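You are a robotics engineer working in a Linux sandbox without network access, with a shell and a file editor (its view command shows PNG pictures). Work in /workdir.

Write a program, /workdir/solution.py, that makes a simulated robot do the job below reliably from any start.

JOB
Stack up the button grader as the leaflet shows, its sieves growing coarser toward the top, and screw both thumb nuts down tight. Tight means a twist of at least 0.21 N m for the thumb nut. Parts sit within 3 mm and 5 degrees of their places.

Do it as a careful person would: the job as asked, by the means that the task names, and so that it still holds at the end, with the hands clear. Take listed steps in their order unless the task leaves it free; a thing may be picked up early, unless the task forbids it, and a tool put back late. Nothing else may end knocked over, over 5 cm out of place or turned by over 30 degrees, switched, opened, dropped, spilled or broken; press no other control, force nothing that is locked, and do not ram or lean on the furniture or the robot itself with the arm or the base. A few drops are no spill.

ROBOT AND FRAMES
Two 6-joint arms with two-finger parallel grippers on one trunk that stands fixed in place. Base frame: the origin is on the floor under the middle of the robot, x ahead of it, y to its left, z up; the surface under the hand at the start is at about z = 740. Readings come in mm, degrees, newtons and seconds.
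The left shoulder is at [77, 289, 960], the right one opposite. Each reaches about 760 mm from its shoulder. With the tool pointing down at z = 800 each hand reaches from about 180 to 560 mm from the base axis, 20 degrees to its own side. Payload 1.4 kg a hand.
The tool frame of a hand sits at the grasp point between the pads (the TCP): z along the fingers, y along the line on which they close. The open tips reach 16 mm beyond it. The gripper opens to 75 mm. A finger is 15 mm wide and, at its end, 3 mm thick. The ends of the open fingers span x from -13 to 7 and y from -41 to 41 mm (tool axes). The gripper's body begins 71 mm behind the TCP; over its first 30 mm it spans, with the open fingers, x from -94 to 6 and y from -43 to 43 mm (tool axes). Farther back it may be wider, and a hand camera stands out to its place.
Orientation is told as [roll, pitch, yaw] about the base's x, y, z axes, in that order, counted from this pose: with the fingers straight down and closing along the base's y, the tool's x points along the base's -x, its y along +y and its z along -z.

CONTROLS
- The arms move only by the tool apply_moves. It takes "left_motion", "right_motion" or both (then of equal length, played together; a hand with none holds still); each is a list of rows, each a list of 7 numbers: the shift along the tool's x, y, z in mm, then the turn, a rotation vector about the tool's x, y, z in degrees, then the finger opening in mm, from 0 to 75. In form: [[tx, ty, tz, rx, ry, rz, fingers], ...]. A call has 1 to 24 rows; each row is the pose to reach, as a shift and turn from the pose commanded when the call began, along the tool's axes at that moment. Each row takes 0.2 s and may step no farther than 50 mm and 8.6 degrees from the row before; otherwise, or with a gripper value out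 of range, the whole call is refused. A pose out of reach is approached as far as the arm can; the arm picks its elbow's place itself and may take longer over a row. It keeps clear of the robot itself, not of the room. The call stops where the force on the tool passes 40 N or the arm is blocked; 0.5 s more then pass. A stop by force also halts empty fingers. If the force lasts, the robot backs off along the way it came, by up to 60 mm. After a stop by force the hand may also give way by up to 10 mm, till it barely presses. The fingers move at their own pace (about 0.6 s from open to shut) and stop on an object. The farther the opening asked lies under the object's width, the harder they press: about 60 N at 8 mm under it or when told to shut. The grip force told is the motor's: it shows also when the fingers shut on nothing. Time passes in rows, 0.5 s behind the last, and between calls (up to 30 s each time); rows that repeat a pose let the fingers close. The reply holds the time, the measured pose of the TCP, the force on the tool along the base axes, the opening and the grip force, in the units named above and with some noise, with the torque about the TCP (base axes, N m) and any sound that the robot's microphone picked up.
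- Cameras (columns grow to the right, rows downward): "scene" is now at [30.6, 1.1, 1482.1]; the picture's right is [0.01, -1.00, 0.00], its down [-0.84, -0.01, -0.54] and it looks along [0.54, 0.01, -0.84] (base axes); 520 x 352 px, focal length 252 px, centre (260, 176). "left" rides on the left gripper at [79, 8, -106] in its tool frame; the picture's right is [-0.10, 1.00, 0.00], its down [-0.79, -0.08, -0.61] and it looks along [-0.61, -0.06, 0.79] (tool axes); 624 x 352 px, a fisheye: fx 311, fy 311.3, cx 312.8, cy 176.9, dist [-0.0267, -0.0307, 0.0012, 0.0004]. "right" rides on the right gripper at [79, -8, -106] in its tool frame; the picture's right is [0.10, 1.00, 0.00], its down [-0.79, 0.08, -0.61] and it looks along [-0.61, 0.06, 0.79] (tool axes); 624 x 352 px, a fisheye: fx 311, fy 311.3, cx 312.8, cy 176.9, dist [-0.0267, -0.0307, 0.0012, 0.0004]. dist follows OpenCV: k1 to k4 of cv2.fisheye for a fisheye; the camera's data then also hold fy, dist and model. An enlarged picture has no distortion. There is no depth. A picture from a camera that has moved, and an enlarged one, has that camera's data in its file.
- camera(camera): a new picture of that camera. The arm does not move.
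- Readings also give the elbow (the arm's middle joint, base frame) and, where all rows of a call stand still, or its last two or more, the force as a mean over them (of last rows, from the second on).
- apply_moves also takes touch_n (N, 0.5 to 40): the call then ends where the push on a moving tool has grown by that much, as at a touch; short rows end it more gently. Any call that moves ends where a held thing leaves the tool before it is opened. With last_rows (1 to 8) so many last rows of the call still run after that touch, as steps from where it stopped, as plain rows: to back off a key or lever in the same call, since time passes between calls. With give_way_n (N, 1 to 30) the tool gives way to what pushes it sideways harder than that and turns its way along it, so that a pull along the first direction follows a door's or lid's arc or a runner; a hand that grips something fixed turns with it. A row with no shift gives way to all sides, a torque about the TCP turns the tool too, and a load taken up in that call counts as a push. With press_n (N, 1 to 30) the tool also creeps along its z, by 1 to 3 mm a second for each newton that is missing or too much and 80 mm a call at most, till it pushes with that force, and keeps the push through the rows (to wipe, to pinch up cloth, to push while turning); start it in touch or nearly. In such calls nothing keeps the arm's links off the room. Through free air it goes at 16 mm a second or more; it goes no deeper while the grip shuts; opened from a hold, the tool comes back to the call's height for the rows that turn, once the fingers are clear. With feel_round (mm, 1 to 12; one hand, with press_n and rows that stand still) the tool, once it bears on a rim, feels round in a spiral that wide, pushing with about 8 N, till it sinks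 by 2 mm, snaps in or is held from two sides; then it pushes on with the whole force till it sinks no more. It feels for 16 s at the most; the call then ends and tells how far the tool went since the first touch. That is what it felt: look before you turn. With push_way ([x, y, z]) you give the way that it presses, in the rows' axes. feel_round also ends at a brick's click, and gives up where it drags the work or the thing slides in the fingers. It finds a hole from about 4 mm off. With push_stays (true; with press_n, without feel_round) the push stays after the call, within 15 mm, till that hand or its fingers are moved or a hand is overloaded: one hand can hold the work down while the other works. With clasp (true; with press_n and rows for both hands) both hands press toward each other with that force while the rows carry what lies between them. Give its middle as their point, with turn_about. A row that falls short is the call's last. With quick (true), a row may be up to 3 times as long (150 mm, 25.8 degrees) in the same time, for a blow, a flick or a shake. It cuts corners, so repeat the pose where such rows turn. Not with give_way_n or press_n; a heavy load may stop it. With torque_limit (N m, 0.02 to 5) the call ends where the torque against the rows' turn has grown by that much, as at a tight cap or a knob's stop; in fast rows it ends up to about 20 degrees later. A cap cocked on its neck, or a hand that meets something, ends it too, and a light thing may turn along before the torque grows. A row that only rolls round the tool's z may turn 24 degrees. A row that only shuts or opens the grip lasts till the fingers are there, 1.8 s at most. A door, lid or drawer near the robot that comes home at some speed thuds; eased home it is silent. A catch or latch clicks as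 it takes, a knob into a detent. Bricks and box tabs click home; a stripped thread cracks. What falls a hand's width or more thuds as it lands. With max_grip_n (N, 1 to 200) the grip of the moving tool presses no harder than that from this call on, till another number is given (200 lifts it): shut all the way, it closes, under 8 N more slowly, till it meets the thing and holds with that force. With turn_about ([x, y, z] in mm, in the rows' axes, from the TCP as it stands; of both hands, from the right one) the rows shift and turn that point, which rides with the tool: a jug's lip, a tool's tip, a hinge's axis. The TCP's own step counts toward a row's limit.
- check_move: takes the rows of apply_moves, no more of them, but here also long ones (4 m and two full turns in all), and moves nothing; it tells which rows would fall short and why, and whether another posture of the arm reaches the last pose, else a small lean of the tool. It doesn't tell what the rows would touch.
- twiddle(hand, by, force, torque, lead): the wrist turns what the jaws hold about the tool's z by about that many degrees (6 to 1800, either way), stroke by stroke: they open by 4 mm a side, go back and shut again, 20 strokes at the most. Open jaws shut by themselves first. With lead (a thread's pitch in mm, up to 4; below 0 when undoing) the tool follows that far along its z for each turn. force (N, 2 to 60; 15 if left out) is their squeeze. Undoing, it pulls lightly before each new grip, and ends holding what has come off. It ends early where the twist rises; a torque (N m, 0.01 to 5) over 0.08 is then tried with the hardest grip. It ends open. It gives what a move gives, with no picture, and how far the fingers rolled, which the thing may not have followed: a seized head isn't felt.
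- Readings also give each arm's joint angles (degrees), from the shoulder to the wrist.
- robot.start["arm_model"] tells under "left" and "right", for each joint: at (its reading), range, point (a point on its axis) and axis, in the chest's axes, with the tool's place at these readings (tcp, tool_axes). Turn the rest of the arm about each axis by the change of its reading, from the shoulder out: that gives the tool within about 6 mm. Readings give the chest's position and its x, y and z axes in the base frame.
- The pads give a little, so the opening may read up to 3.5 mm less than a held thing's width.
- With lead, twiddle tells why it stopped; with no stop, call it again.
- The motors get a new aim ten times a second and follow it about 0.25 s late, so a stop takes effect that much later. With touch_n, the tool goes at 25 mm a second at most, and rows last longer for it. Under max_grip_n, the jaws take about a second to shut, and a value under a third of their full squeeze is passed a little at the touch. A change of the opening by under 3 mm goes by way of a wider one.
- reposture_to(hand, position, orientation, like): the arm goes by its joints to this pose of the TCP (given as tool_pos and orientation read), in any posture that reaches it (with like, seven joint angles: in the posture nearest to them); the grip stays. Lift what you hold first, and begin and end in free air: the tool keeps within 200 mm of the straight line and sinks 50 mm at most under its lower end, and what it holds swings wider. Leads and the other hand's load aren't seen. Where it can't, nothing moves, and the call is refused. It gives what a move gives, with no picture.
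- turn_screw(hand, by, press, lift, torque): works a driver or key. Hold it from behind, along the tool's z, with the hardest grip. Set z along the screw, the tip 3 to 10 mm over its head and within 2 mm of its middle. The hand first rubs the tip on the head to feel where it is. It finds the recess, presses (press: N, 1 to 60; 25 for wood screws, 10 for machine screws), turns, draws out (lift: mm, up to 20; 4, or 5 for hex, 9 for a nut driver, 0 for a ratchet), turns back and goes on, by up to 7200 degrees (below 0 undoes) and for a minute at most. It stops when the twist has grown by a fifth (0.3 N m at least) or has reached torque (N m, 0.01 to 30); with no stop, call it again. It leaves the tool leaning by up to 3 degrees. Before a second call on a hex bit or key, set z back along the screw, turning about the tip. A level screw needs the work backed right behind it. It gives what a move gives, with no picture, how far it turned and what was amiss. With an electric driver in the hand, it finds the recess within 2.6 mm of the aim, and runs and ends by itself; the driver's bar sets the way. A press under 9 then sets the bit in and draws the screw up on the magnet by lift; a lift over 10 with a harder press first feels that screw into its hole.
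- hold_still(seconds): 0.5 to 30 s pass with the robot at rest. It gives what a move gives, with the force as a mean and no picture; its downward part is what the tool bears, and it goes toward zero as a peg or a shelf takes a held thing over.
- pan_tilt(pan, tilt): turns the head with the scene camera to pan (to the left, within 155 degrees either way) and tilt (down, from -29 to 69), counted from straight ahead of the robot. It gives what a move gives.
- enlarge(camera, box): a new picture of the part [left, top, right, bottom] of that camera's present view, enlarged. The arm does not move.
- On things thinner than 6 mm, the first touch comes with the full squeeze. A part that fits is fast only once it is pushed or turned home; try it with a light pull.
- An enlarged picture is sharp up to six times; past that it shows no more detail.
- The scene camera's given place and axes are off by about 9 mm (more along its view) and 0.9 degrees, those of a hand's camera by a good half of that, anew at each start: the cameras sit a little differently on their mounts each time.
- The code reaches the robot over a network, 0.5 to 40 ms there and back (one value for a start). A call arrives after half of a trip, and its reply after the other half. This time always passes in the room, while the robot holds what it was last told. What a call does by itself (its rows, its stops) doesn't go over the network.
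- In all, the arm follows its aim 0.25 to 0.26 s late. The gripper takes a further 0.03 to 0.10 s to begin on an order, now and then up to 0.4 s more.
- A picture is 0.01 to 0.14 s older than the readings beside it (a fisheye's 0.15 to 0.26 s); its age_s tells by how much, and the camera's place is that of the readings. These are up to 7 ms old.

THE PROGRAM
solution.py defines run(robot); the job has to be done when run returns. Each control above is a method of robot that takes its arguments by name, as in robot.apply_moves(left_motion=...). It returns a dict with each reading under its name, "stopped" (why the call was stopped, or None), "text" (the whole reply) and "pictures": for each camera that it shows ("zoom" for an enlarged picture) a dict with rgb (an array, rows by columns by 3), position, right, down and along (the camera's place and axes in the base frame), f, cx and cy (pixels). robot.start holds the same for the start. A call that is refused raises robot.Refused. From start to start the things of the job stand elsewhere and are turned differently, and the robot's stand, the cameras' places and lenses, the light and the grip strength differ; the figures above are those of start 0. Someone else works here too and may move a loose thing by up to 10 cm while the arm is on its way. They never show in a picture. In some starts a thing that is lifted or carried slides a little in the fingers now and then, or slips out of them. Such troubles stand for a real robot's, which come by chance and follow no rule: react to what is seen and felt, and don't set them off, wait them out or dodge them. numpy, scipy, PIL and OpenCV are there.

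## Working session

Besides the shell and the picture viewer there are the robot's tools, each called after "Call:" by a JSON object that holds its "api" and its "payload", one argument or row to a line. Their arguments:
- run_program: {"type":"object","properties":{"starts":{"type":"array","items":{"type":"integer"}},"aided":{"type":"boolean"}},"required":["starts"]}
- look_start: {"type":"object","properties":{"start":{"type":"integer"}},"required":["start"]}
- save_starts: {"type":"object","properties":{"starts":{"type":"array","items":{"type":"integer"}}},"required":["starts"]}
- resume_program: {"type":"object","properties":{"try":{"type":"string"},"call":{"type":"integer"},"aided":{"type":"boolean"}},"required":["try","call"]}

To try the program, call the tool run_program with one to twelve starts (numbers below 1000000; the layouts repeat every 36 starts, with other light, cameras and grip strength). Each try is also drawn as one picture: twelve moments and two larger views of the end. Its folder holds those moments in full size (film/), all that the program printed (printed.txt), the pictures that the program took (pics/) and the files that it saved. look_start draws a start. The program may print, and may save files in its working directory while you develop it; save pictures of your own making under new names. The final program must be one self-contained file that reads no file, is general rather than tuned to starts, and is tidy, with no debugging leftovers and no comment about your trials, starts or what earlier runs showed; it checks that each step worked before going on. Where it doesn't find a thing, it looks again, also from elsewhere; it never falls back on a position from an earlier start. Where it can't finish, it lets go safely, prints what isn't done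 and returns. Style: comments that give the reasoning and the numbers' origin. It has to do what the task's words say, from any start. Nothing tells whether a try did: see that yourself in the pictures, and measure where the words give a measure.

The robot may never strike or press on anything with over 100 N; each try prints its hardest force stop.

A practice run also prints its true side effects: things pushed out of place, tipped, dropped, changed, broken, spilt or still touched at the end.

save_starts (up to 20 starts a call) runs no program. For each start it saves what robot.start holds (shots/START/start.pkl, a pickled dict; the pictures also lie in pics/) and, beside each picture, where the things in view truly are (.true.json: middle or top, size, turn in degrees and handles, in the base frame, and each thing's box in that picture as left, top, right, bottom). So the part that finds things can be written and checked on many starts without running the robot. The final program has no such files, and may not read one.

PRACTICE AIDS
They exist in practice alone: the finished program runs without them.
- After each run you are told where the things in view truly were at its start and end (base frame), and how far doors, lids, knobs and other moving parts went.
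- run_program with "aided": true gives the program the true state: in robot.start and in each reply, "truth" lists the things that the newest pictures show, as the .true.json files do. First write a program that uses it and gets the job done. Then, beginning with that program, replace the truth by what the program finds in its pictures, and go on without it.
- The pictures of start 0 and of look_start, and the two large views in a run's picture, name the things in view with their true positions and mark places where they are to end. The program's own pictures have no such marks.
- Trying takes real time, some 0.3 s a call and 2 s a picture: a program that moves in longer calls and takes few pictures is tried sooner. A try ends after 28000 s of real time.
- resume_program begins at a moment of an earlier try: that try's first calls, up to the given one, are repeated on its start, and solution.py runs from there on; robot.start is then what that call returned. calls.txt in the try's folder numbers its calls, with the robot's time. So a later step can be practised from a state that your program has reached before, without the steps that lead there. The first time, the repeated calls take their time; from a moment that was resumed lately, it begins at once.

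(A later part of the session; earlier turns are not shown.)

```bash
cd /workdir; cat dev/src/40_arm.py
```

```text
# ---------------------------------------------------------------------------------- the arms

JOINTS = [0, 1, 3, 4, 5, 6]     # of the seven readings, the third is no joint
# Measured per joint, shoulder to wrist, in degrees: how far the command must lead before the
# joint gives, how much a stop scatters, half the play between motor and link, and the droop for
# each 100 mm of lever that the gripper's weight has. The stiffness is in N m a degree.
FRICTION = np.array([0.22, 1.05, 0.5, 0.5, 0.52, 0.38])
SCATTER = np.array([0.06, 0.2, 0.33, 0.3, 0.13, 0.12])
PLAY = np.array([0.15, 0.04, 0.025, 0.06, 0.08, 0.04])
DROOP = np.array([0, 0.14, -0.1, 0.5, 0.8, 0])
STIFFNESS = np.radians([80, 80, 80, 5, 5, 5])
EASY = np.array([0, 30, 90, 30, 90, 0.0])       # mid-range posture, elbow up


class Chain:
    """The arm as its readings have it, for many postures at once."""

    def __init__(self, model, chest):
        self.axes = unit(np.array(model['axis'])[JOINTS])
        self.points = np.array(model['point'])[JOINTS] + chest
        self.zero, self.limits = np.array(model['at'])[JOINTS], np.array(model['range'])[JOINTS].T
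        left, _, right = np.linalg.svd(np.array(model['tool_axes']).T)
        self.tool = pose(np.add(model['tcp'], chest), left @ right)
        self.screws = np.zeros((6, 4, 4))
        for screw, axis, point in zip(self.screws, self.axes, self.points):
            screw[:3, :3], screw[:3, 3] = skew(axis), np.cross(point, axis)

    def forward(self, angles):
        """The tool's pose, and how it shifts and turns for a degree of each joint."""
        swing = np.radians(angles - self.zero)[..., None, None]
        steps = (np.eye(4) + np.sin(swing) * self.screws
                 + (1 - np.cos(swing)) * (self.screws @ self.screws))
        for k in range(1, 6):
            steps[..., k, :, :] = steps[..., k - 1, :, :] @ steps[..., k, :, :]
        tool = steps[..., 5, :, :] @ self.tool
        axes = (steps[..., :3, :3] @ self.axes[..., None])[..., 0]
        arms = tool[..., None, :3, 3] - carry(steps, self.points[:, None])[..., 0, :]
        return tool, np.swapaxes(np.concatenate([np.radians(np.cross(axes, arms)), axes], -1),
                                 -1, -2)

    def solve(self, goals, seed=None):
        """Joint angles for each pose by damped Newton steps; NaN where there are none."""
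        angles = np.tile(EASY if seed is None else seed, (len(goals), 1))
        if seed is None:
            wrist = carry(goals, [[-44, 0, -168]])[:, 0] - self.points[0]
            angles[:, 0] = self.axes[0, 2] * np.degrees(np.arctan2(wrist[:, 1], wrist[:, 0]))
        busy = np.arange(len(goals))
        for _ in range(30):
            tool, slopes = self.forward(angles[busy])
            miss, back = gap(tool, goals[busy]), np.swapaxes(slopes, 1, 2)
            step = np.linalg.solve(back @ slopes + 1e-3 * np.eye(6), back @ miss[..., None])[..., 0]
            step *= np.minimum(1, 20 / (abs(step).max(1, keepdims=True) + 1e-9))
            # Under 16 degrees the elbow would flip over.
            angles[busy] = np.maximum(angles[busy] + step, [-400, -400, 16, -400, 1, -400])
            busy = busy[abs(miss).max(1) > 2e-3]
            if not len(busy):
                break
        angles[busy] = np.nan
        return angles

    def strain(self, angles):
        """A cost for postures near the joints' ends, a straight elbow or a folded wrist."""
        room = np.minimum(angles - self.limits[0], self.limits[1] - angles).min(-1)
        room = np.minimum(room, angles[..., 2] - 24)
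        cost = (np.exp((12 - room.clip(0)) / 6) + ((angles[..., 4] - 90) / 55) ** 4
                + ((angles[..., 4] - 90) / 80) ** 2)
        return np.where(room > 6, cost, np.inf)


class Links:
    """The true end of an arm: its base sits askew, and its joints are offset, loose and droop.

    The spreads are those found by comparing hand pictures of the table with the readings.
    """

    def __init__(self, belief, chain):
        self.chain, self.shoulder = chain, pose(chain.points[0])
        self.root = Frame(belief, None, self.shoulder @ nudge([0, 0, -2, 0, -0.9, 0]),
                          [9, 9, 3, 0.35, 0.5, 0.35])
        self.value = np.r_[np.zeros(6), PLAY, DROOP]
        belief.enrol(self, np.r_[0.8, 0.8, 0.8, 2.2, 2.2, 2.2, 0.01 + PLAY / 3,
                                 0, 0.1, 0.2, 0.35, 0.2, 0])
        self.motors, self.slack = chain.zero.copy(), np.zeros(6)

    @staticmethod
    def corrected(value, error):
        return value + error

    def play(self):
        return np.maximum(self.value[6:12], 0.005)

    def follow(self, motors):
        """A motor that turns back first crosses the play: slack runs from -1 to 1."""
        self.slack = np.clip(self.slack + (motors - self.motors) / self.play(), -1, 1)
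        self.motors = motors

    def levers(self, angles):
        """The lever of the gripper's weight on each joint, in 100 mm."""
        tool, slopes = self.chain.forward(angles)
        weight = (tool[..., :3, :3] @ [-44, 0, -110])[..., None]
        rise = (np.degrees(slopes[..., 2, :]) + slopes[..., 3, :] * weight[..., 1, :]
                - slopes[..., 4, :] * weight[..., 0, :])
        return -rise / 100

    def bend(self, angles):
        return self.value[:6] + self.value[12:] * self.levers(angles)

    def angles(self):
        return self.motors + self.bend(self.motors) - self.value[6:12] * self.slack

    def footing(self):
        return self.root.pose() @ inverse(self.shoulder)

    def pose(self):
        return self.footing() @ self.chain.forward(self.angles())[0]

    def jacobian(self):
        tool, slopes = self.chain.forward(self.angles())
        slopes = np.kron(np.eye(2), tool[:3, :3].T) @ slopes
        result = transfer(inverse(self.shoulder) @ tool) @ self.root.jacobian()
        result[:, self.slots] += np.c_[slopes, -slopes * self.slack,
                                       slopes * self.levers(self.motors)]
        return result


def tool_reading(reply, name):
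    axes = Rotation.from_euler('xyz', reply[name + '_orientation'], degrees=True).as_matrix()
    return pose(reply[name + '_tool_pos'], axes @ DOWN)


def line_between(start, end, pace):
    """Poses on a straight way, at most pace mm apart, that ease in at the end."""
    step = gap(start, end)
    far = max(length(step[:3]), 4 * length(step[3:]))       # 4 mm count as much as a degree
    marks, stride = [far], 2.0
    while marks[-1] > stride + 1:
        marks.append(marks[-1] - stride)
        stride = min(pace, 2.5 * stride)
    return [shifted(start, step * mark / (far + 1e-9)) for mark in reversed(marks)]


class Gripper(Frame):
    """The fingers. As a parent, it holds a part."""

    shape = gripper(75.0)


class Arm:
    """One arm with its gripper and camera. Goals are true poses of the fingers."""

    WANDER = loose(0.5, 0.1)    # what the model of Links leaves unexplained between postures
    LEAD_DOUBT = np.array([np.diag(pair) ** 2 for pair in zip(SCATTER / 2, FRICTION / 8)])

    def __init__(self, robot, belief, name):
        self.robot, self.name, self.side = robot, name, 1 if name == 'left' else -1
        start = robot.start
        self.chain = Chain(start['arm_model'][name], start['chest position'])
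        self.links = Links(belief, self.chain)
        self.wander = Frame(belief, self.links, np.eye(4), self.WANDER)
        self.hand = Gripper(belief, self.wander, np.eye(4), loose(0.7, 0.25))
        self.command, picture = tool_reading(start, name), start['pictures'][name]
        self.camera = Camera(belief, name, picture, self.wander,
                             inverse(self.command) @ camera_pose(picture),
                             [3.5, 3.5, 6.5, 0.4, 0.4, 0.4])
        self.opening, self.width, self.held, self.way_out = 75.0, 75.0, None, None
        # A joint that last moved one way needs the lead middle + way * friction to go on. Both
        # change with the posture, so a small filter for each joint learns them as it moves.
        self.way, self.lead = np.ones(6), np.c_[[0, -0.15, -0.2, 0, 0, 0], FRICTION]
        self.lead_cov = self.LEAD_DOUBT.copy()
        self.berth, self.parked = pose([230, 470 * self.side, 990], aimed(40 * self.side, 0)), False

    def pose(self):
        return self.hand.pose()

    def call(self, control, **arguments):
        reply = getattr(self.robot, control)(**arguments)
        # The pose is read more finely than the joint angles, so they are worked out from it.
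        motors = np.array(reply[self.name + '_joint angles'])[JOINTS]
        exact = self.chain.solve(tool_reading(reply, self.name)[None], motors)[0]
        motors = exact if abs(exact - motors).max() < 0.5 else motors
        travel = length(motors - self.links.motors)
        self.links.follow(motors)
        keep = math.exp(-travel / 40)
        self.wander.value = nudge(keep * gap(np.eye(4), self.wander.value))
        self.wander.loosen(self.WANDER * math.sqrt(1.01 - keep ** 2), keep)
        self.lead_cov += (self.LEAD_DOUBT - self.lead_cov) * min(travel / 300, 1)
        width = reply[self.name + '_width']
        if abs(width - self.width) > 0.4:
            self.hand.shape = gripper(max(width, 0.0))
        self.width, self.reply = width, reply
        return reply

    def reposture(self, goal, like):
        """Go by the joints to a pose as read. After it the commanded pose is known for sure."""
        angles = Rotation.from_matrix(goal[:3, :3] @ DOWN).as_euler('xyz', degrees=True)
        before = self.links.motors
        self.call('reposture_to', hand=self.name, position=goal[:3, 3].tolist(),
                  orientation=angles.tolist(), like=np.insert(like, 2, 0).tolist())
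        moved = self.links.motors - before
        self.command, self.way = goal, np.where(abs(moved) > SCATTER, np.sign(moved), self.way)

    def play_rows(self, aims, **limits):
        """Send commanded poses, in as many rows and calls as it takes."""
        self.parked, commands = False, [self.command]
        for aim in aims:
            last, step = commands[-1], gap(commands[-1], aim)
            count = int(max(length(step[:3]) / 45, length(step[3:]) / 8)) + 1    # a row's limits
            commands += [shifted(last, step * k / count) for k in range(1, count + 1)]
        for first in range(1, len(commands), 24):
            batch = np.array(commands[first:first + 24])
            rows = np.c_[gap(np.eye(4), inverse(self.command) @ batch), [self.opening] * len(batch)]
            reply = self.call('apply_moves', **{self.name + '_motion': rows.tolist()}, **limits)
            self.command = batch[-1]
            if reply['stopped'] or 'out of reach' in reply['text']:
                self.command = tool_reading(reply, self.name)
                try:
                    self.reposture(self.command, self.links.motors)
                except self.robot.Refused:
                    pass
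                raise Trouble(f"the {self.name} arm stopped: {reply['stopped'] or 'out of reach'}")

    def grip(self, opening, force=None):
        self.opening = float(opening)
        self.play_rows(self.command[None], **({'max_grip_n': force} if force else {}))

    def spans(self, width):
        """Whether the fingers are shut on something that thick; the pads give by up to 3.5 mm."""
        return self.opening == 0 and max(0.8, width - 4) < self.width < width + 2

    def take(self, name, width, squeeze):
        self.grip(0, squeeze)
        if not self.spans(width):
            raise Trouble(f'the fingers closed to {self.width} mm on the {name}')

    def angles_for(self, goals):
        tip = inverse(self.wander.value @ self.hand.value)
        return self.chain.solve(inverse(self.links.footing()) @ np.array(goals) @ tip)

    def poses_for(self, angles):
        tip = self.wander.value @ self.hand.value
        return self.links.footing() @ self.chain.forward(angles)[0] @ tip

    def give(self, angles, force, torque):
        """How far the joints yield when the hand bears its load and pushes through its middle."""
        tool, slopes = self.chain.forward(angles)
        force, middle = np.array(force, float), np.zeros(3)
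        if self.held:
            force[2] += self.held.shape.handling.weight
            middle = carry(self.held.value, [[0, 0, self.held.shape.height / 2]])[0]
        moment = np.cross(tool[..., :3, :3] @ middle, force) / 1000 + [0, 0, torque]
        return (np.degrees(force @ slopes[..., :3, :]) / 1000
                + (moment[..., None] * slopes[..., 3:, :]).sum(-2)) / STIFFNESS

    def drive(self, path, force=(0, 0, 0), torque=0.0, free=True):
        """Follow true poses, one a row. Only moves through free air teach about the friction."""
        angles = self.angles_for(path)
        if not np.isfinite(angles).all():
            raise Trouble(f'a pose is out of the {self.name} arm\'s reach')
        anchor, ways = self.links.angles(), []
        for posture in angles:
            change = posture - anchor
            self.way = np.where(change * self.way < -SCATTER / 3, -self.way, self.way)
            pressing = change * self.way > 0
            anchor = np.where(pressing, posture, anchor)
            ways.append(self.way)
        give = self.give(angles, force, torque)
        aims = (angles - self.links.bend(angles) + give + self.lead[:, 0]
                + np.array(ways) * (self.lead[:, 1] + self.links.play()))
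        aims = aims.clip(self.chain.limits[0] + 0.5, self.chain.limits[1] - 0.5)
        before = self.links.motors
        self.play_rows(self.chain.forward(aims)[0])
        if free:
            sliding = pressing & (abs(self.links.motors - before) > 2 * SCATTER)
            self.learn(aims[-1] - give[-1] - self.links.motors, sliding)

    def learn(self, leads, sliding):
        for k in np.flatnonzero(sliding):
            row, cov = np.array([1, self.way[k]]), self.lead_cov[k]
            gain = cov @ row / (row @ cov @ row + SCATTER[k] ** 2)
            self.lead[k] += gain * np.clip(leads[k] - row @ self.lead[k], -1, 1)
            self.lead_cov[k] = cov - np.outer(gain, row @ cov)

    def go(self, goal, pace=15.0, **how):
        self.drive(line_between(self.pose(), goal, pace), **how)

    def sink(self, goal, height, **how):
        """Straight down to a goal from that high above it, slowly enough to get in line first."""
        self.drive([raised(goal, lift) for lift in np.linspace(height, 0, int(height / 3) + 2)],
                   **how)

    def land(self, goal, height, within):
        """Every stop scatters by about a millimetre, and more where joints have just turned back.

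        So a stop that misses is not corrected on the spot: the hand comes down anew.
        """
        for attempt in range(3):
            if attempt:
                self.go(raised(goal, height + 4))
            self.sink(goal, height)
            miss = gap(self.pose(), goal)
            NOTE('    landed', miss)
            if length(miss[:3] * [1, 1, 0.5]) < within * (1 + attempt / 4):
                return

    def leave(self):
        """Go back up the way that the hand came down, at first straight up."""
        if self.way_out is not None:
            start, top = self.pose(), self.way_out
            clear = raised(start, np.clip(top[2, 3] - start[2, 3], 0, 26))
            self.way_out = None
            self.drive([*line_between(clear, start, 10)[-2::-1], *line_between(clear, top, 20)])

    def park(self):
        """Beside the table, where the arm hides nothing from the scene camera."""
        self.reposture(self.berth, self.chain.solve(self.berth[None])[0])
        self.parked = True
```

```bash
cd /workdir; cat dev/src/45_room.py dev/src/47_plan.py
```

```text
# ---------------------------------------------------------------------------------- planning

HEADINGS = np.arange(-120, 121, 8.0)
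PITCHES = (0, 10, 20, 28, 35, 41, 46, 50)   # beyond 50 degrees the hand camera meets the table
FOREIGN_HEIGHT = 75     # allowed for whatever lies beside the work; clothes stand 65 mm high
TIPS = 12               # so many balls of hand_balls are fingertips

# A way to take or leave a part: `hold` is the tool's pose in the part's axes, `heading` the yaw
# of those axes, and the hand comes down `rise` mm, and with that `slant` times as far forward.
Grip = namedtuple('Grip', 'cost arm hold heading rise slant')
NO_GRIP = Grip(np.inf, None, None, 0, 0, 0)


def cheapest(grips):
    return min(grips, key=lambda grip: grip.cost, default=NO_GRIP)


def hand_balls(opening, camera_side):
    """Balls (x, y, z, radius) that fill the hand, from the task's figures and from pictures."""
    def pair(x, y, z, radius):
        return [(x, side * (opening / 2 + y), z, radius) for side in (1, -1)]
    fingers = [(3.5, 1.5, 13, 3), (-3, 1.5, 11, 3), (2, 3, -2, 4), (-8, 3, -2, 4),
               (1, 5, -16, 5.5), (-14, 4, -16, 5.5), (-2, 9, -33, 9), (-22, 7, -33, 9),
               (-5, 13, -55, 13), (-28, 10, -55, 13), (-45, 8, -60, 10)]
    plate = [(x, y, -86, 17) for x in (-78, -55, -32, -9) for y in (-27, 0, 27)]
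    wrist = [(-44, 0, -125, 36), (-44, 0, -168, 50), (-44, 0, -230, 45)]
    camera = [(86, 8 * camera_side, -115, 22), (50, 4 * camera_side, -125, 14), (15, 0, -130, 14)]
    return np.array([ball for finger in fingers for ball in pair(*finger)] + plate + wrist + camera)


def load_balls(shape, in_hand):
    """Balls along the outside of a held part, in tool axes."""
    if shape is BAR:
        centres, radius = [(x, y, 6) for x in np.linspace(-77, 77, 13) for y in (-10, 10)], 7
    elif shape.radius > 20:
        centres, radius = [(45 * math.cos(a), 45 * math.sin(a), z)
                           for a in np.radians(range(0, 360, 15)) for z in (6, 25)], 6
    else:
        centres, radius = [(0, 0, shape.height / 2)], shape.radius
    return np.c_[carry(in_hand, centres), [radius] * len(centres)]


def hold_pose(handling, pitch, side=1):
    """The tool's pose in a part's axes. The middle of the pads lies at x = 1.5."""
    axes = aimed(0, pitch)
    return pose([0, side * handling.aside, handling.height] - axes @ [1.5, 0, handling.depth], axes)


def holds(handling):
    """All the holds on a part, each with a cost: leaning fingers meet more and see less."""
    return [((pitch / 45) ** 2, hold_pose(handling, pitch, side))
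            for pitch in PITCHES for side in ((1, -1) if handling.aside else (1,))]


def faced(place, headings):
    """A level part's pose at that place, for each heading."""
    return np.array([pose(place[:3, 3]) @ spin(heading) for heading in headings])


def backed(tools, rise, slant):
    """Where the hand is on its way to a goal, at some height. The last 30 mm are upright."""
    result = raised(tools, rise)
    result[..., :3, 3] -= slant * max(0, rise - 30) * np.cross(tools[..., :3, 1], [0, 0, 1])
    return result


class Room:
    """Knows what is in a hand's way, and chooses grips and routes that keep clear of it."""

    def __init__(self, parts, arms):
        self.parts, self.arms, self.base = parts, arms, parts[0]
        self.foreign = np.full(GRID.shape[:2], 999.0)
        self.floor = np.ones(GRID.shape[:2], bool)

    def map(self, eyes):
        """All that is neither wood nor a part is foreign, save the drop in front of the table."""
        ours = np.any([footprint(part, spread=True) < 12 for part in self.parts if part.known], 0)
        other = cv2.morphologyEx(np.uint8(~eyes.clear & ~ours), cv2.MORPH_OPEN, np.ones((9, 9)))
        wood = cv2.morphologyEx(np.uint8(eyes.table & (eyes.clear | ours)), cv2.MORPH_OPEN,
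                                np.ones((15, 15)))
        front = np.median(wood.argmax(0)[wood.any(0)]).astype(int)
        self.floor = eyes.table & (other == 0)
        self.floor[:front], other[:front + 10] = False, 0
        self.foreign = CELL * cv2.distanceTransform(1 - other, cv2.DIST_L2, 5)

    def gaps(self, tools, balls, skip=(), table=True):
        """For each pose and ball, the room left to the table and the parts."""
        centres = carry(tools, balls[:, :3])
        gaps = centres[..., 2] - TABLE if table else np.full(centres.shape[:-1], 999.0)
        for part in self.parts:
            if part.known and part not in skip and not isinstance(part.parent, Gripper):
                local = carry(inverse(part.pose()), centres)
                near = ((length(local[..., :2]) < part.shape.radius + balls[:, 3] + 30)
                        & (local[..., 2] < part.shape.height + balls[:, 3] + 30))
                for solid in part.shape.solids:
                    gaps[near] = np.minimum(gaps[near], solid.distance(local[near]))
        return gaps - balls[:, 3]

    def foreign_gaps(self, tools, balls):
        centres = carry(tools, balls[:, :3])
        cell = ((centres[..., :2] - GRID[0, 0]) / CELL).clip(0, np.subtract(GRID.shape[:2], 1))
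        beside = self.foreign[cell[..., 0].astype(int), cell[..., 1].astype(int)]
        return np.maximum(beside, centres[..., 2] - TABLE - FOREIGN_HEIGHT) - balls[:, 3]

    def costs(self, arm, tools, opening, touched, rise, slant=0.0, load=np.zeros((0, 4))):
        """How awkward each pose is to reach from `rise` above; infinite if it cannot be done.

        The fingertips and the load are meant to come close to the table and the `touched` parts.
        """
        costs = arm.chain.strain(arm.angles_for(tools))
        fine = np.isfinite(costs)
        if fine.any():
            tools, balls = tools[fine], hand_balls(opening, arm.side)
            column = np.array([backed(tools, lift, slant)
                               for lift in np.linspace(0, rise, int(rise / 12) + 2)])
            top = arm.chain.strain(arm.angles_for(column[-1]))
            tips = self.gaps(column, np.r_[balls[:TIPS], load], touched, table=False).min((0, 2))
            body = self.gaps(column, balls[TIPS:]).min((0, 2))
            risk = (2 * np.exp(-tips.clip(0) / 3) + 4 * np.exp(-body.clip(0) / 6)
                    + 1.5 * (self.foreign_gaps(tools, balls[TIPS:]).min(1) < 5))
            costs[fine] += np.where((tips > 0.5) & (body > 2), risk + top / 3, np.inf)
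        return costs

    def best_end(self, arm, part, hold, place):
        """The cheapest way to have a part in some hold at a place, to take it or to leave it.

        Near the rods the hand has to come down past them; where the arm cannot reach that high
        above the place, it may come in from behind.
        """
        handling, on_table = part.shape.handling, place[2, 3] < TABLE + 5
        headings = HEADINGS     # round parts may face any way, the bar only two
        if part.shape is BAR:
            headings = (yaw_of(place) + np.array([180.0, 0])) % 360 - 180
        near = length(place[:2, 3] - self.base.pose()[:2, 3]) < 150
        rise = max(TABLE + ROD_TOP + 25 - place[2, 3] if near else 0, 60 if on_table else 0)
        touched = [part] + [other for other in self.parts if other.parent is self.base
                            and not on_table]
        tools, best = faced(place, headings) @ hold, NO_GRIP
        for slant in (0, 0.6) if near and on_table else (0,):
            if best.cost > 1.5:
                load = load_balls(part.shape, inverse(hold))[:None if slant else 0]
                costs = slant + self.costs(arm, tools, handling.width + handling.play, touched,
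                                           rise, slant, load)
                best = cheapest([best, Grip(costs.min(), arm, hold, headings[costs.argmin()],
                                            rise, slant)])
        return best

    def best_grip(self, part, places):
        """The cheapest grip that has a part at all these places, as it is at the first."""
        best = NO_GRIP
        for (cost, hold), arm in itertools.product(holds(part.shape.handling), self.arms):
            for place in places[::-1]:
                if cost < best.cost:
                    grip = self.best_end(arm, part, hold, place)
                    cost += grip.cost
            if cost < best.cost:
                best = grip._replace(cost=cost)
        return best

    def best_sweep(self, place):
        """The grip on a nut that can swing farthest about its rod, and the two ends of the swing.

        Up there the camera is clear of the table, so the fingers may lean further than usual.
        """
        best, ends, handling = NO_GRIP, None, NUT.handling
        for arm, pitch in itertools.product(self.arms, (*PITCHES, 56, 62)):
            hold, opening = hold_pose(handling, pitch), handling.width + handling.play
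            costs = self.costs(arm, faced(place, HEADINGS) @ hold, opening, self.parts, 6)
            low = high = middle = costs.argmin()
            while low > 0 and costs[low - 1] < 2:
                low -= 1
            while high + 1 < len(costs) and costs[high + 1] < 2:
                high += 1
            cost = 10 / max(high - low, 1e-9) + (pitch / 80) ** 2
            if cost < min(best.cost, 9):
                cost += self.costs(arm, faced(place, HEADINGS[[middle]]) @ hold, opening,
                                   self.parts, 30)[0]
                if cost < best.cost:
                    best, ends = Grip(cost, arm, hold, HEADINGS[middle], 30, 0), HEADINGS[[low, high]]
        return best, ends

    def route(self, arm, goal, margin=14.0):
        """Poses on the joints' straight way to a goal, the shoulder lifted to keep the margin.

        It is lifted no more than that, so that a part that slips out has less far to fall.
        """
        start, end = arm.links.angles(), arm.angles_for([goal])[0]
        if not np.isfinite(end).all():
            raise Trouble(f"a pose is out of the {arm.name} arm's reach")
        balls = hand_balls(max(arm.opening, arm.width), arm.side)
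        if arm.held:
            balls = np.r_[balls, load_balls(arm.held.shape, arm.held.value)]
        count = int(abs((end - start) / [2.2, 3, 3, 5, 5, 7]).max()) + 2    # some 20 mm a step
        path, lifts, shoulder = np.linspace(start, end, count), np.arange(30.0), np.eye(6)[1]
        column = arm.poses_for(path - lifts[:, None, None] * shoulder)
        room = np.minimum(self.gaps(column, balls), self.foreign_gaps(column, balls)).min(2)
        room[:, [0, -1]] = margin       # the two ends are given
        need = ((room < margin) * (lifts[:, None] + 1)).max(0)
        # Rise a step early, and then by 3 degrees, some 25 mm, a step at most.
        apart = abs(np.arange(count)[:, None] - np.arange(count))
        need = (need - 3 * (apart - 1).clip(0)).max(1).clip(0)
        path = arm.poses_for(np.maximum(path - need[:, None] * shoulder, arm.chain.limits[0] + 2))
        return [*line_between(arm.pose(), path[0], 20), *path[1:-1],
                *line_between(path[-2], path[-1], 20), *line_between(path[-1], goal, 20)]


HARD = 2.6      # seats that cost more than this are at the very end of an arm's reach
AWKWARD = 4.5   # the same for taking a part and seating it, together


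def dragged(place, rod, step):
    """Where the base ends when a rod, free to spin in the fingers, is moved by a step.

    It slides along the pull and turns by the pull's moment over the square of 79 mm, which is
    the measured mean radius of its feet's friction.
    """
    for _ in range(20):
        lever = np.cross([0, 0, 1], place[:3, 0] * rod) / 79
        slide = np.linalg.solve(np.eye(3) + np.outer(lever, lever), step * [1, 1, 0] / 20)
        place = shifted(place, np.r_[slide, 0, 0, math.degrees(lever @ slide / 79)])
    return place


class Planner:
    """Looks ahead: rehearses the job in the model, and finds ways round what cannot be done."""

    def __init__(self, room):
        self.room, self.base, self.stack = room, room.base, room.parts[1:]

    def free_seats(self, part):
        """Where on the base a part may go; collars and nuts have two seats."""
        seats = [pose([x, 0, part.level]) for x in
                 ((ROD_X, -ROD_X) if part.shape in (COLLAR, NUT) else (0,))]
        taken = [other.value[0, 3] for other in self.stack
                 if other is not part and other.shape is part.shape and other.seated]
        return [seat for seat in seats if all(abs(x - seat[0, 3]) > 20 for x in taken)]

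    def fitting(self, part, place):
        """The best grip to bring a part from a place to a seat, and that seat."""
        return min(((self.room.best_grip(part, [place, self.base.pose() @ seat]), seat)
                    for seat in self.free_seats(part)), key=lambda plan: plan[0].cost)

    @contextmanager
    def rehearsal(self, site, until=None):
        """For a while, imagine the base at a site and all parts before `until` on it."""
        before = [dict(vars(part)) for part in self.room.parts]
        self.base.value = site
        for part in itertools.takewhile(lambda part: part is not until, self.stack):
            if not part.seated:
                part.parent, part.value, part.seated = self.base, self.free_seats(part)[0], True
        try:
            yield
        finally:
            for part, state in zip(self.room.parts, before):
                vars(part).update(state)

    def hardship(self, site):
        """The cost of the worst seat with the base at a site. The trays' are never the worst."""
        bar = self.stack[6]
        with self.rehearsal(site, bar):
            costs = [self.room.best_grip(bar, [site @ pose([0, 0, bar.level])]).cost]
        with self.rehearsal(site):
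            for part in self.stack[-2:]:
                costs += [self.room.best_grip(part, [part.pose()]).cost + 1,
                          self.room.best_sweep(part.pose())[0].cost]
        return max(costs)

    def rod_grip(self, rod, step):
        """The best grip on a rod, with room for the hand all along a drag."""
        grips, foot, handling = [], self.base.pose() @ pose([rod, 0, 0]), BASE.handling
        for arm, pitch in itertools.product(self.room.arms, (41, 46, 52, 58)):
            hold, opening = hold_pose(handling, pitch), handling.width + handling.play
            tools = faced(foot, HEADINGS) @ hold
            costs = self.room.costs(arm, tools, opening, [self.base], 105, 0.6)
            for share in (0.3, 0.6, 1):
                with self.rehearsal(dragged(self.base.pose(), rod, share * step), self.stack[0]):
                    costs += self.room.costs(arm, pose(share * step) @ tools, opening,
                                             [self.base], 0) / 3
            grips.append(Grip(costs.min(), arm, hold, HEADINGS[costs.argmin()], 105, 0.6))
        return cheapest(grips)

    def in_the_way(self, sites):
        """The loose parts that the base would come close to at any of these sites."""
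        room = np.min([footprint(self.base, site) for site in sites], axis=0)
        return [part for part in self.stack
                if part.known and part.parent is None and room[footprint(part) < 0].min() < 12]

    def best_drag(self):
        """The rod to pull toward the robot and the step, or nothing if the base may stay."""
        site = self.base.pose()
        best, plan = self.hardship(site), None
        NOTE('hardship', best)
        if best <= HARD:
            return None
        best = min(best, 20) + 2
        for distance, rod in itertools.product((35, 55, 75, 100, 130, 160), (ROD_X, -ROD_X)):
            step = np.array([-distance, 0, 0])
            sites = [dragged(site, rod, share * step) for share in (0.3, 0.6, 1)]
            cost = distance / 80 + 0.5 * len(self.in_the_way(sites))
            if cost + 1.5 < best and self.room.floor[footprint(self.base, sites[-1]) < 0].all():
                hardship = self.hardship(sites[-1])
                cost += hardship + 2 * (hardship > HARD)
                if cost < best and np.isfinite(self.rod_grip(rod, step).cost):
                    best, plan = cost, (rod, step, sites)
                NOTE('  drag', rod, distance, hardship, cost, best)
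        return plan

    def spots(self, part, sites):
        """Free places on the table for a part, the roomiest and handiest first."""
        room = CELL * cv2.distanceTransform(np.uint8(self.room.floor), cv2.DIST_L2, 5)
        room = np.min([room, *(footprint(self.base, site) - 10 for site in sites),
                       *(footprint(other) for other in self.stack
                         if other is not part and other.known and other.parent is None)], axis=0)
        found, bar = [], part.shape is BAR
        for yaw in (0, 45, 90, 135) if bar else (0,):
            along = np.outer(np.linspace(-67, 67, 7) if bar else [0], spin(yaw)[:2, 0])
            free = np.min([np.roll(room, (-offset / CELL).astype(int), (0, 1))
                           for offset in along], axis=0) - min(part.shape.radius, 16 if bar else 50)
            for spot, margin in zip(GRID[::12, ::12].reshape(-1, 2), free[::12, ::12].ravel()):
                if margin > 14:
                    cost = length((spot - [390, 0]) / [200, 500]) - min(margin, 45) / 45
                    found.append((cost, pose([*spot, TABLE]) @ spin(yaw)))
        return [place for _, place in sorted(found, key=lambda entry: entry[0])]

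    def relay(self, part, sites, reach):
        """A spot that `reach` has a grip for, and from which the part can later be seated."""
        best, plan, tried = np.inf, None, []
        for place in self.spots(part, sites):
            if any(length(gap(place, other)) < 45 for other in tried):
                continue
            tried.append(place)
            grip = reach(place)
            if grip.cost < best:
                with self.rehearsal(sites[-1], part):
                    cost = grip.cost + min(self.fitting(part, place)[0].cost, 50)
                if cost < best:
                    best, plan = cost, (grip, place)
            if best < 1.5 + len(tried) / 3 or len(tried) == 30:
                break
        if plan is None:
            raise Trouble(f'there is no way to move the {part.name}')
        NOTE('relay', part.name, best, len(tried), plan[1][:2, 3], yaw_of(plan[1]))
        return plan
```

```bash
cd /workdir; cat dev/src/50_job.py
```

```text
# ----------------------------------------------------------------------------------- the job

# Poses that turn every joint both ways over the work, to learn an arm's errors from:
# (x, y and heading toward the arm's own side, pitch, finger opening).
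VIEWS = ((330, 200, -5, 0, 75), (390, 90, -65, 12, 40), (400, 200, 15, 20, 15),
         (300, 110, -35, 0, 55))
SEATED = 1.7    # a part caught on a rim or a rod's tip stands at least 3 mm too high
TWIST = 0.33    # N m: the task's 0.21, and three times the scatter of a mean of three readings


class Wrench:
    """A hand at a nut that is on its rod. It turns the nut by swinging about the rod."""

    def __init__(self, nut, grip, ends):
        self.nut, self.grip, self.arm = nut, grip, grip.arm
        self.heading, (self.low, self.high) = grip.heading, ends

    def goal(self, heading):
        return faced(self.nut.pose(), [heading])[0] @ self.grip.hold

    def swing(self, heading, free=True):
        way = np.linspace(self.heading, heading, int(abs(heading - self.heading) / 7) + 2)[1:]
        self.arm.drive([self.goal(step) for step in way], free=free)
        self.heading = heading

    def stroke(self, angle, step, squeeze):
        """Grip and turn clockwise, which is down the thread; yields the moments read on the way."""
        self.swing(self.high)
        self.arm.take(self.nut.name, NUT.handling.width, squeeze)
        count = math.ceil(angle / step)
        for _ in range(count):
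            self.nut.value = raised(self.nut.value, -THREAD * angle / count / 360)
            self.swing(self.heading - angle / count, free=False)
            NOTE('  turn', self.heading, self.arm.reply[self.arm.name + '_moment'][2], NUTS())
            yield self.arm.reply[self.arm.name + '_moment'][2]

    def let_go(self):
        self.arm.grip(NUT.handling.width + NUT.handling.play)

    def leave(self):
        self.swing(self.grip.heading)
        self.arm.leave()


class Job:
    def __init__(self, robot):
        self.robot, self.belief = robot, Belief()
        self.base = Part(self.belief, 'base', BASE)
        self.stack = [Part(self.belief, *entry) for entry in STACK]
        self.parts, self.nuts = [self.base, *self.stack], self.stack[-2:]
        self.arms = [Arm(robot, self.belief, name) for name in ('left', 'right')]
        self.eyes, self.room = Eyes(robot, self.belief, self.parts), Room(self.parts, self.arms)
        self.eyes.grippers = [arm.hand for arm in self.arms]
        self.planner = Planner(self.room)
        self.idle = {nut.slots.start: [] for nut in self.nuts}
        self.scene, self.tight = None, []

    # ---- looking

    def begin(self):
        for arm in self.arms:
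            arm.park()
        self.robot.pan_tilt(pan=0, tilt=60)
        picture = self.robot.camera(camera='scene')['pictures']['scene']
        self.scene = Camera(self.belief, 'scene', picture, None, camera_pose(picture),
                            [6, 6, 10, 0.7, 0.7, 0.7])
        self.survey()
        self.room.map(self.eyes)

    def survey(self):
        """With the arms out of the way, look over the table for the parts that are not known."""
        for arm in self.arms:
            self.park(arm)
        tile = np.array(list(itertools.product((-170, 170), (-200, 200), [TABLE])))
        sights = [self.eyes.shoot(self.scene, tile + [x, y, 0])
                  for x in (340, 620) for y in (0, -330, 330)]
        if self.eyes.table is None:
            self.eyes.map_table(sights)
        for part in sorted(self.parts, key=lambda p: (p.shape is not LID, -p.shape.radius)):
            if not part.known:
                self.eyes.find(part, sights)
        NOTE('survey: missing', [p.name for p in self.parts if not p.known]); TRUTH(self)

    def locate(self, *parts):
        """Look for whatever is not known; the base and these parts have to be found."""
        if not all(part.known for part in self.parts):
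            self.survey()
        for part in (self.base, *parts):
            if not part.known:
                raise Trouble(f'the {part.name} is not to be found')

    def calibrate(self, arm):
        for x, y, heading, pitch, arm.opening in VIEWS:
            self.travel(arm, pose([x, arm.side * y, 960], aimed(arm.side * heading, pitch)))
            arm.call('hold_still', seconds=0.5)
            sight = self.eyes.shoot(arm.camera, carry(arm.camera.pose(),
                                                      [(-0.62, -0.62, 1), (0.62, 0.62, 1)]))
            saved = self.belief.save()
            if self.eyes.absorb(sight, [arm.hand])[arm.hand] < GOOD_FIT:
                self.belief.restore(saved)
            self.eyes.study(sight)
        TRUTH(self)

    def look(self, arm, *parts):
        """A hand picture of some parts; it lags, so the arm rests first."""
        arm.call('hold_still', seconds=0.5)
        if arm.held:
            if not arm.spans(arm.held.shape.handling.width):
                raise Trouble(f'the {arm.held.name} has left the fingers')
            arm.held.loosen(loose(0.3, 0.5))        # it may have slid in them
        return self.eyes.study(self.eyes.shoot(arm.camera, self.eyes.around(parts, 20)), parts)

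    def look_at_grader(self, arm, *parts):
        """Before a hand goes in among the rods: is the grader still where it was?"""
        if not any(part is self.base or part.seated for part in self.look(arm, self.base, *parts)):
            self.base.known = False
            raise Trouble('the base is not where it was seen')
        self.base.known = True

    # ---- moving

    def travel(self, arm, goal):
        """Only one arm is ever over the table."""
        if goal is not arm.berth:
            self.park(self.arms[arm is self.arms[0]])
        arm.drive(self.room.route(arm, goal))

    def park(self, arm):
        if not arm.parked:
            self.travel(arm, arm.berth)
            arm.park()

    def come(self, grip, goal):
        """Go to where the way down to a goal begins, and note it as the way out again."""
        top = backed(goal, grip.rise, grip.slant)
        self.travel(grip.arm, top)
        grip.arm.way_out = top

    # ---- taking and leaving parts

    def pick(self, part, grip):
        arm, handling = grip.arm, part.shape.handling
        NOTE('PICK', part.name, grip.cost, arm.name, round(tilt_of(grip.hold @ pose(axes=DOWN))), grip[3:])

        def grasp(height=0):
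            place = part.pose()
            turned = grip.heading - yaw_of(place)
            turned = 180 * round(turned / 180) if part.shape is BAR else turned
            return backed(place @ spin(turned) @ grip.hold, height, grip.slant)

        arm.opening = handling.width + handling.play
        self.come(grip, grasp())
        for height in (min(50, grip.rise), 24):
            arm.go(grasp(height))
            if part not in self.look(arm, part):
                part.known = False
                raise Trouble(f'the {part.name} is not where it was seen')
        arm.land(grasp(), 20, 2.0)
        arm.take(part.name, handling.width, handling.squeeze)
        NOTE('gripped', part.name, arm.width, arm.reply[arm.name + '_grip_force'], gap(arm.pose(), grasp())); TRUTH(self, [part])
        # The pads square the part up across the fingers; along them it stays as it stood.
        slip = (inverse(grasp()) @ arm.pose())[:3, 3] * [1, 0, 1]
        part.put(arm.hand, inverse(grip.hold @ pose(slip)),
                 [1.5 if handling.aside else 0.7, 0.5, 0.7, 1.5, 1.5, 1.5])
        arm.held = part
        arm.leave()
        seen = self.look(arm, part)
        NOTE('in hand', part in seen, gap(inverse(grip.hold), part.value)); TRUTH(self, [part])

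    def leaving(self, arm, place):
        """The best way to leave the held part at a place."""
        return self.room.best_end(arm, arm.held, inverse(arm.held.value), place)

    def release(self, arm, parent, value, sigma):
        """Open, and look whether the part stays put; gives whether it was seen."""
        part, arm.held = arm.held, None
        part.put(parent, value, sigma)
        arm.grip(part.shape.handling.width + part.shape.handling.play)
        arm.go(raised(arm.pose(), 24), 10, free=False)
        seen = part in self.look(arm, part)
        NOTE('released', part.name, seen, gap(value, part.value)); TRUTH(self, [part, self.base])
        arm.leave()
        return seen

    def set_down(self, arm, place):
        """Leave the held part on the table."""
        part, grip = arm.held, self.leaving(arm, place)
        if grip.arm is None:
            raise Trouble(f'the {part.name} cannot be set down as it is held')
        place = faced(place, [grip.heading])[0]
        self.come(grip, place @ grip.hold)
        arm.go(raised(place @ grip.hold, 28))
        self.look(arm, part)
        arm.sink(raised(place, -1) @ inverse(part.value), 24, free=False)
        part.known = self.release(arm, None, levelled(part.pose()), sliding(1.5, 1.5))

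    def relay(self, part, sites):
        """Move a part to a spot that is handier, with the base at all the given sites."""
        grip, place = self.planner.relay(
            part, sites, lambda place: self.room.best_grip(part, [part.pose(), place]))
        self.pick(part, grip)
        self.set_down(grip.arm, place)

    def set_in(self, arm, seat):
        """Bring the held part over its seat on the base, and set it in."""
        part, entry = arm.held, arm.held.shape.handling.entry
        grip = self.leaving(arm, self.base.pose() @ seat)
        NOTE('place heading', grip.heading, grip.cost)
        if grip.arm is None:
            raise Trouble(f'the {part.name} cannot be seated as it is held')
        seat = seat @ spin(grip.heading - yaw_of(self.base.pose() @ seat))
        below = max((other for other in self.stack if other.seated), default=self.base,
                    key=lambda other: other.level - length(other.value[:2, 3] - seat[:2, 3]))

        def goal(*offset):
            return shifted(self.base.pose() @ seat, offset) @ inverse(part.value)

        def miss():
            return gap(self.base.pose() @ seat, part.pose())

        self.come(grip, goal(0, 0, 0))
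        self.look_at_grader(arm, part)
        for attempt in range(4):
            arm.go(goal(0, 0, entry + 20))
            NOTE('seen', [p.name[:4] for p in self.look(arm, part, below)], miss()); TRUTH(self, [part, below])
            arm.land(goal(0, 0, entry + 6), 12, 1.3)
            NOTE('seen', [p.name[:4] for p in self.look(arm, part, below)], miss()); TRUTH(self, [part, below])
            arm.sink(goal(0, 0, -1), entry + 5, free=False)
            NOTE('down', miss(), arm.reply[arm.name + '_wrist_force'])
            if miss()[2] > SEATED - 0.5:
                # Caught on an edge: bear down a little more and stir, wider at each attempt.
                stir = 1.5 + 0.5 * attempt
                arm.drive([goal(stir * math.cos(a), stir * math.sin(a), -3)
                           for a in np.radians(range(0, 361, 30))] + [goal(0, 0, -2)], free=False)
                NOTE('stirred', miss(), arm.reply[arm.name + '_wrist_force'])
            self.look(arm, part, below)
            NOTE('down seen', miss()); TRUTH(self, [part, below])
            if miss()[2] < SEATED:
                break
        else:
            raise Trouble(f'the {part.name} does not go into its seat')
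        seen = self.release(arm, self.base, seat, [0.5, 0.5, 1.0, 1.2, 1.2, 0.5])
        # A nut is fast on its thread by now; whether it comes down is watched later on.
        if seen and part.shape is not NUT and (miss()[2] > SEATED + 0.5 or length(miss()[:2]) > 3):
            raise Trouble(f'the {part.name} does not sit right')
        part.put(self.base, seat, [0.25, 0.25, 0.4 if part.shape is NUT else 0.1, 0.1, 0.1, 0.3])
        part.seated = True

    def fit(self, part):
        """Bring a part to its seat from wherever it is."""
        self.locate(part)
        holder = next((arm for arm in self.arms if arm.held is part), None)
        if holder:
            seat = min(self.planner.free_seats(part),
                       key=lambda seat: self.leaving(holder, self.base.pose() @ seat).cost)
            return self.set_in(holder, seat)
        grip, seat = self.planner.fitting(part, part.pose())
        if grip.cost > 2 * AWKWARD:
            self.relay(part, [self.base.pose()])
            self.locate(part)
            grip, seat = self.planner.fitting(part, part.pose())
        if grip.arm is None:
            raise Trouble(f'no hand can bring the {part.name} to its seat')
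        self.pick(part, grip)
        self.set_in(grip.arm, seat)

    # ---- making room

    def drag(self, rod, step):
        """Slide the bare base over the table by a rod."""
        grip, handling = self.planner.rod_grip(rod, step), BASE.handling
        NOTE('DRAG', rod, step, grip.cost, grip.arm and (grip.arm.name, round(tilt_of(grip.hold @ pose(axes=DOWN))), grip[3:]))
        if grip.arm is None:
            raise Trouble('no hand can take the base by its rod')
        arm = grip.arm

        def grasp(height=0):
            foot = faced(self.base.pose() @ pose([rod, 0, 0]), [grip.heading])[0]
            return backed(foot @ grip.hold, height, grip.slant)

        arm.opening = handling.width + handling.play
        self.come(grip, grasp())
        self.look_at_grader(arm)
        arm.go(grasp(30))
        self.look(arm, self.base)
        arm.land(grasp(), 24, 2.5)
        arm.take('rod', handling.width, handling.squeeze)
        start = arm.pose()
        # The base takes some 5 N to slide, and the arm would trail by 15 mm for that.
        arm.drive([shifted(start, share * step) for share in np.linspace(0, 1, 24)],
                  force=5 * unit(step), free=False)
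        NOTE('dragged', gap(start, arm.pose()), arm.reply[arm.name + '_wrist_force'], NUTS())
        arm.go(arm.pose(), free=False)
        self.base.value = dragged(self.base.pose(), rod, gap(start, arm.pose())[:3])
        self.base.loosen(sliding(4, 4))
        arm.grip(handling.width + handling.play)
        arm.way_out = backed(arm.pose(), grip.rise, grip.slant)
        arm.leave()
        self.look_at_grader(arm)
        TRUTH(self, [self.base])

    def prepare(self):
        """While the base is still bare, mend all that would be out of reach later on."""
        self.locate(*self.stack)
        drag = self.planner.best_drag()
        sites = [self.base.pose(), *(drag[2] if drag else [])]
        for part in self.planner.in_the_way(sites) if drag else []:
            self.relay(part, sites)
        for part in self.stack:
            with self.planner.rehearsal(sites[-1], part):
                cost = self.planner.fitting(part, part.pose())[0].cost
            NOTE('rehearsed', part.name, cost)
            if cost > AWKWARD:
                self.relay(part, sites)
        if drag:
            self.drag(*drag[:2])

    # ---- the nuts

    def clearance(self, nut):
        """How far a nut still stands above its collar."""
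        collar = min((part for part in self.stack if part.shape is COLLAR),
                     key=lambda part: length(part.value[:3, 3] - nut.value[:3, 3]))
        return nut.value[2, 3] - collar.value[2, 3] - COLLAR.height

    def watch(self, wrench):
        """The strokes may have nudged the base, and the pads may have slipped on the nut."""
        self.base.loosen(sliding(0.4, 0.25))
        wrench.nut.loosen([0, 0, 0.12, 0, 0, 0])
        before = self.clearance(wrench.nut)
        seen = self.look(wrench.arm, wrench.nut)
        NOTE('watch', [p.name[:4] for p in seen], before, self.clearance(wrench.nut)); TRUTH(self, [wrench.nut, self.base])

    def reach(self, nut):
        """Bring an open hand round a nut that is on its rod."""
        self.locate()
        grip, ends = self.room.best_sweep(nut.pose())
        NOTE('SWEEP', grip.cost, grip.arm and (grip.arm.name, round(tilt_of(grip.hold @ pose(axes=DOWN))), grip[3:]), ends)
        if grip.arm is None:
            raise Trouble('no hand can turn a thumb nut where it is')
        wrench = Wrench(nut, grip, ends)
        grip.arm.opening = NUT.handling.width + NUT.handling.play
        self.come(grip, wrench.goal(grip.heading))
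        self.look_at_grader(grip.arm, nut)
        grip.arm.sink(wrench.goal(grip.heading), 24)
        self.watch(wrench)
        return wrench

    def run_down(self, nut):
        """Spin a nut down till it is half a millimetre above its collar, and no farther.

        The rods stand outside the lid's rim, so a nut that is tightened alone tips the bar over
        that rim and lifts its other end seven times as far.
        """
        wrench, turned = self.reach(nut), 0
        for _ in range(90):
            angle = min(wrench.high - wrench.low, (self.clearance(nut) - 0.5) / THREAD * 360)
            if angle < 15:
                return wrench.leave()
            self.idle[nut.slots.start] += wrench.stroke(angle, 50, 20)
            wrench.let_go()
            turned += angle
            if turned > 280:
                wrench.swing(wrench.grip.heading)
                self.watch(wrench)
                turned = 0
        raise Trouble('a thumb nut does not come down its thread')

    def tighten(self):
        """Turn the nuts by turns, a third of a turn at a time, till both resist with TWIST.

        What the arm reads while it spins a nut freely is its own friction, and does not count.
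        Tightening one nut only ever adds to the load on the other.
        """
        for nut in self.nuts * 8:
            if nut not in self.tight:
                wrench, twist = self.reach(nut), 0
                idle = max(0.1, np.median(self.idle[nut.slots.start]))
                swing = min(wrench.high - wrench.low, 120)
                for _ in range(round(120 / swing)):
                    moments = []
                    for moment in wrench.stroke(swing, 8, 45):
                        moments.append(moment - idle)
                        twist = sum(moments[-3:]) / 3
                        if twist >= TWIST:
                            break
                    wrench.let_go()
                    NOTE('TWIST', twist, 'idle', idle, self.clearance(nut))
                    if twist >= TWIST:
                        self.tight.append(nut)
                        break
                wrench.leave()
        if len(self.tight) < 2:
            raise Trouble('a thumb nut does not get tight')

    # ---- the whole

    def recover(self, keep):
        """After a mishap: get the hands free, and unless told to keep it, put down any load."""
        for arm in self.arms:
            part = arm.held
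            if part and not arm.spans(part.shape.handling.width):
                arm.held, part.known = None, False
                part.put(None, levelled(part.pose()), np.zeros(6))
            if not arm.held and arm.opening == 0:
                arm.grip(min(75, max(arm.width, 15) + 14))
            arm.leave()
            if arm.held and not keep:
                self.locate()
                self.set_down(arm, self.planner.relay(part, [self.base.pose()],
                                                      lambda place: self.leaving(arm, place))[1])

    def persist(self, step, *arguments):
        """Do a step, and after a mishap do it again from whatever state that has left."""
        for attempt in range(7):
            try:
                if attempt:
                    self.recover(keep=attempt % 2)
                return step(*arguments)
            except (Trouble, self.robot.Refused) as mishap:
                print(f'Mishap: {mishap}.')
                NOTE('TROUBLE', mishap); CHECKPOINT(self)
        raise Trouble('that is too many mishaps')

    def do(self):
        if self.scene is None:
            self.persist(self.begin)
            for arm in self.arms:
                self.persist(self.calibrate, arm)
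            CHECKPOINT(self)
        if not self.stack[0].seated:
            self.persist(self.prepare)
        for part in self.stack:
            if not part.seated:
                CHECKPOINT(self)
                self.persist(self.fit, part)
            if part.shape is NUT and self.clearance(part) > 1:
                self.persist(self.run_down, part)
        CHECKPOINT(self)
        self.persist(self.tighten)
        for arm in self.arms:
            self.park(arm)


def run(robot):
    JOB(robot).do()
```

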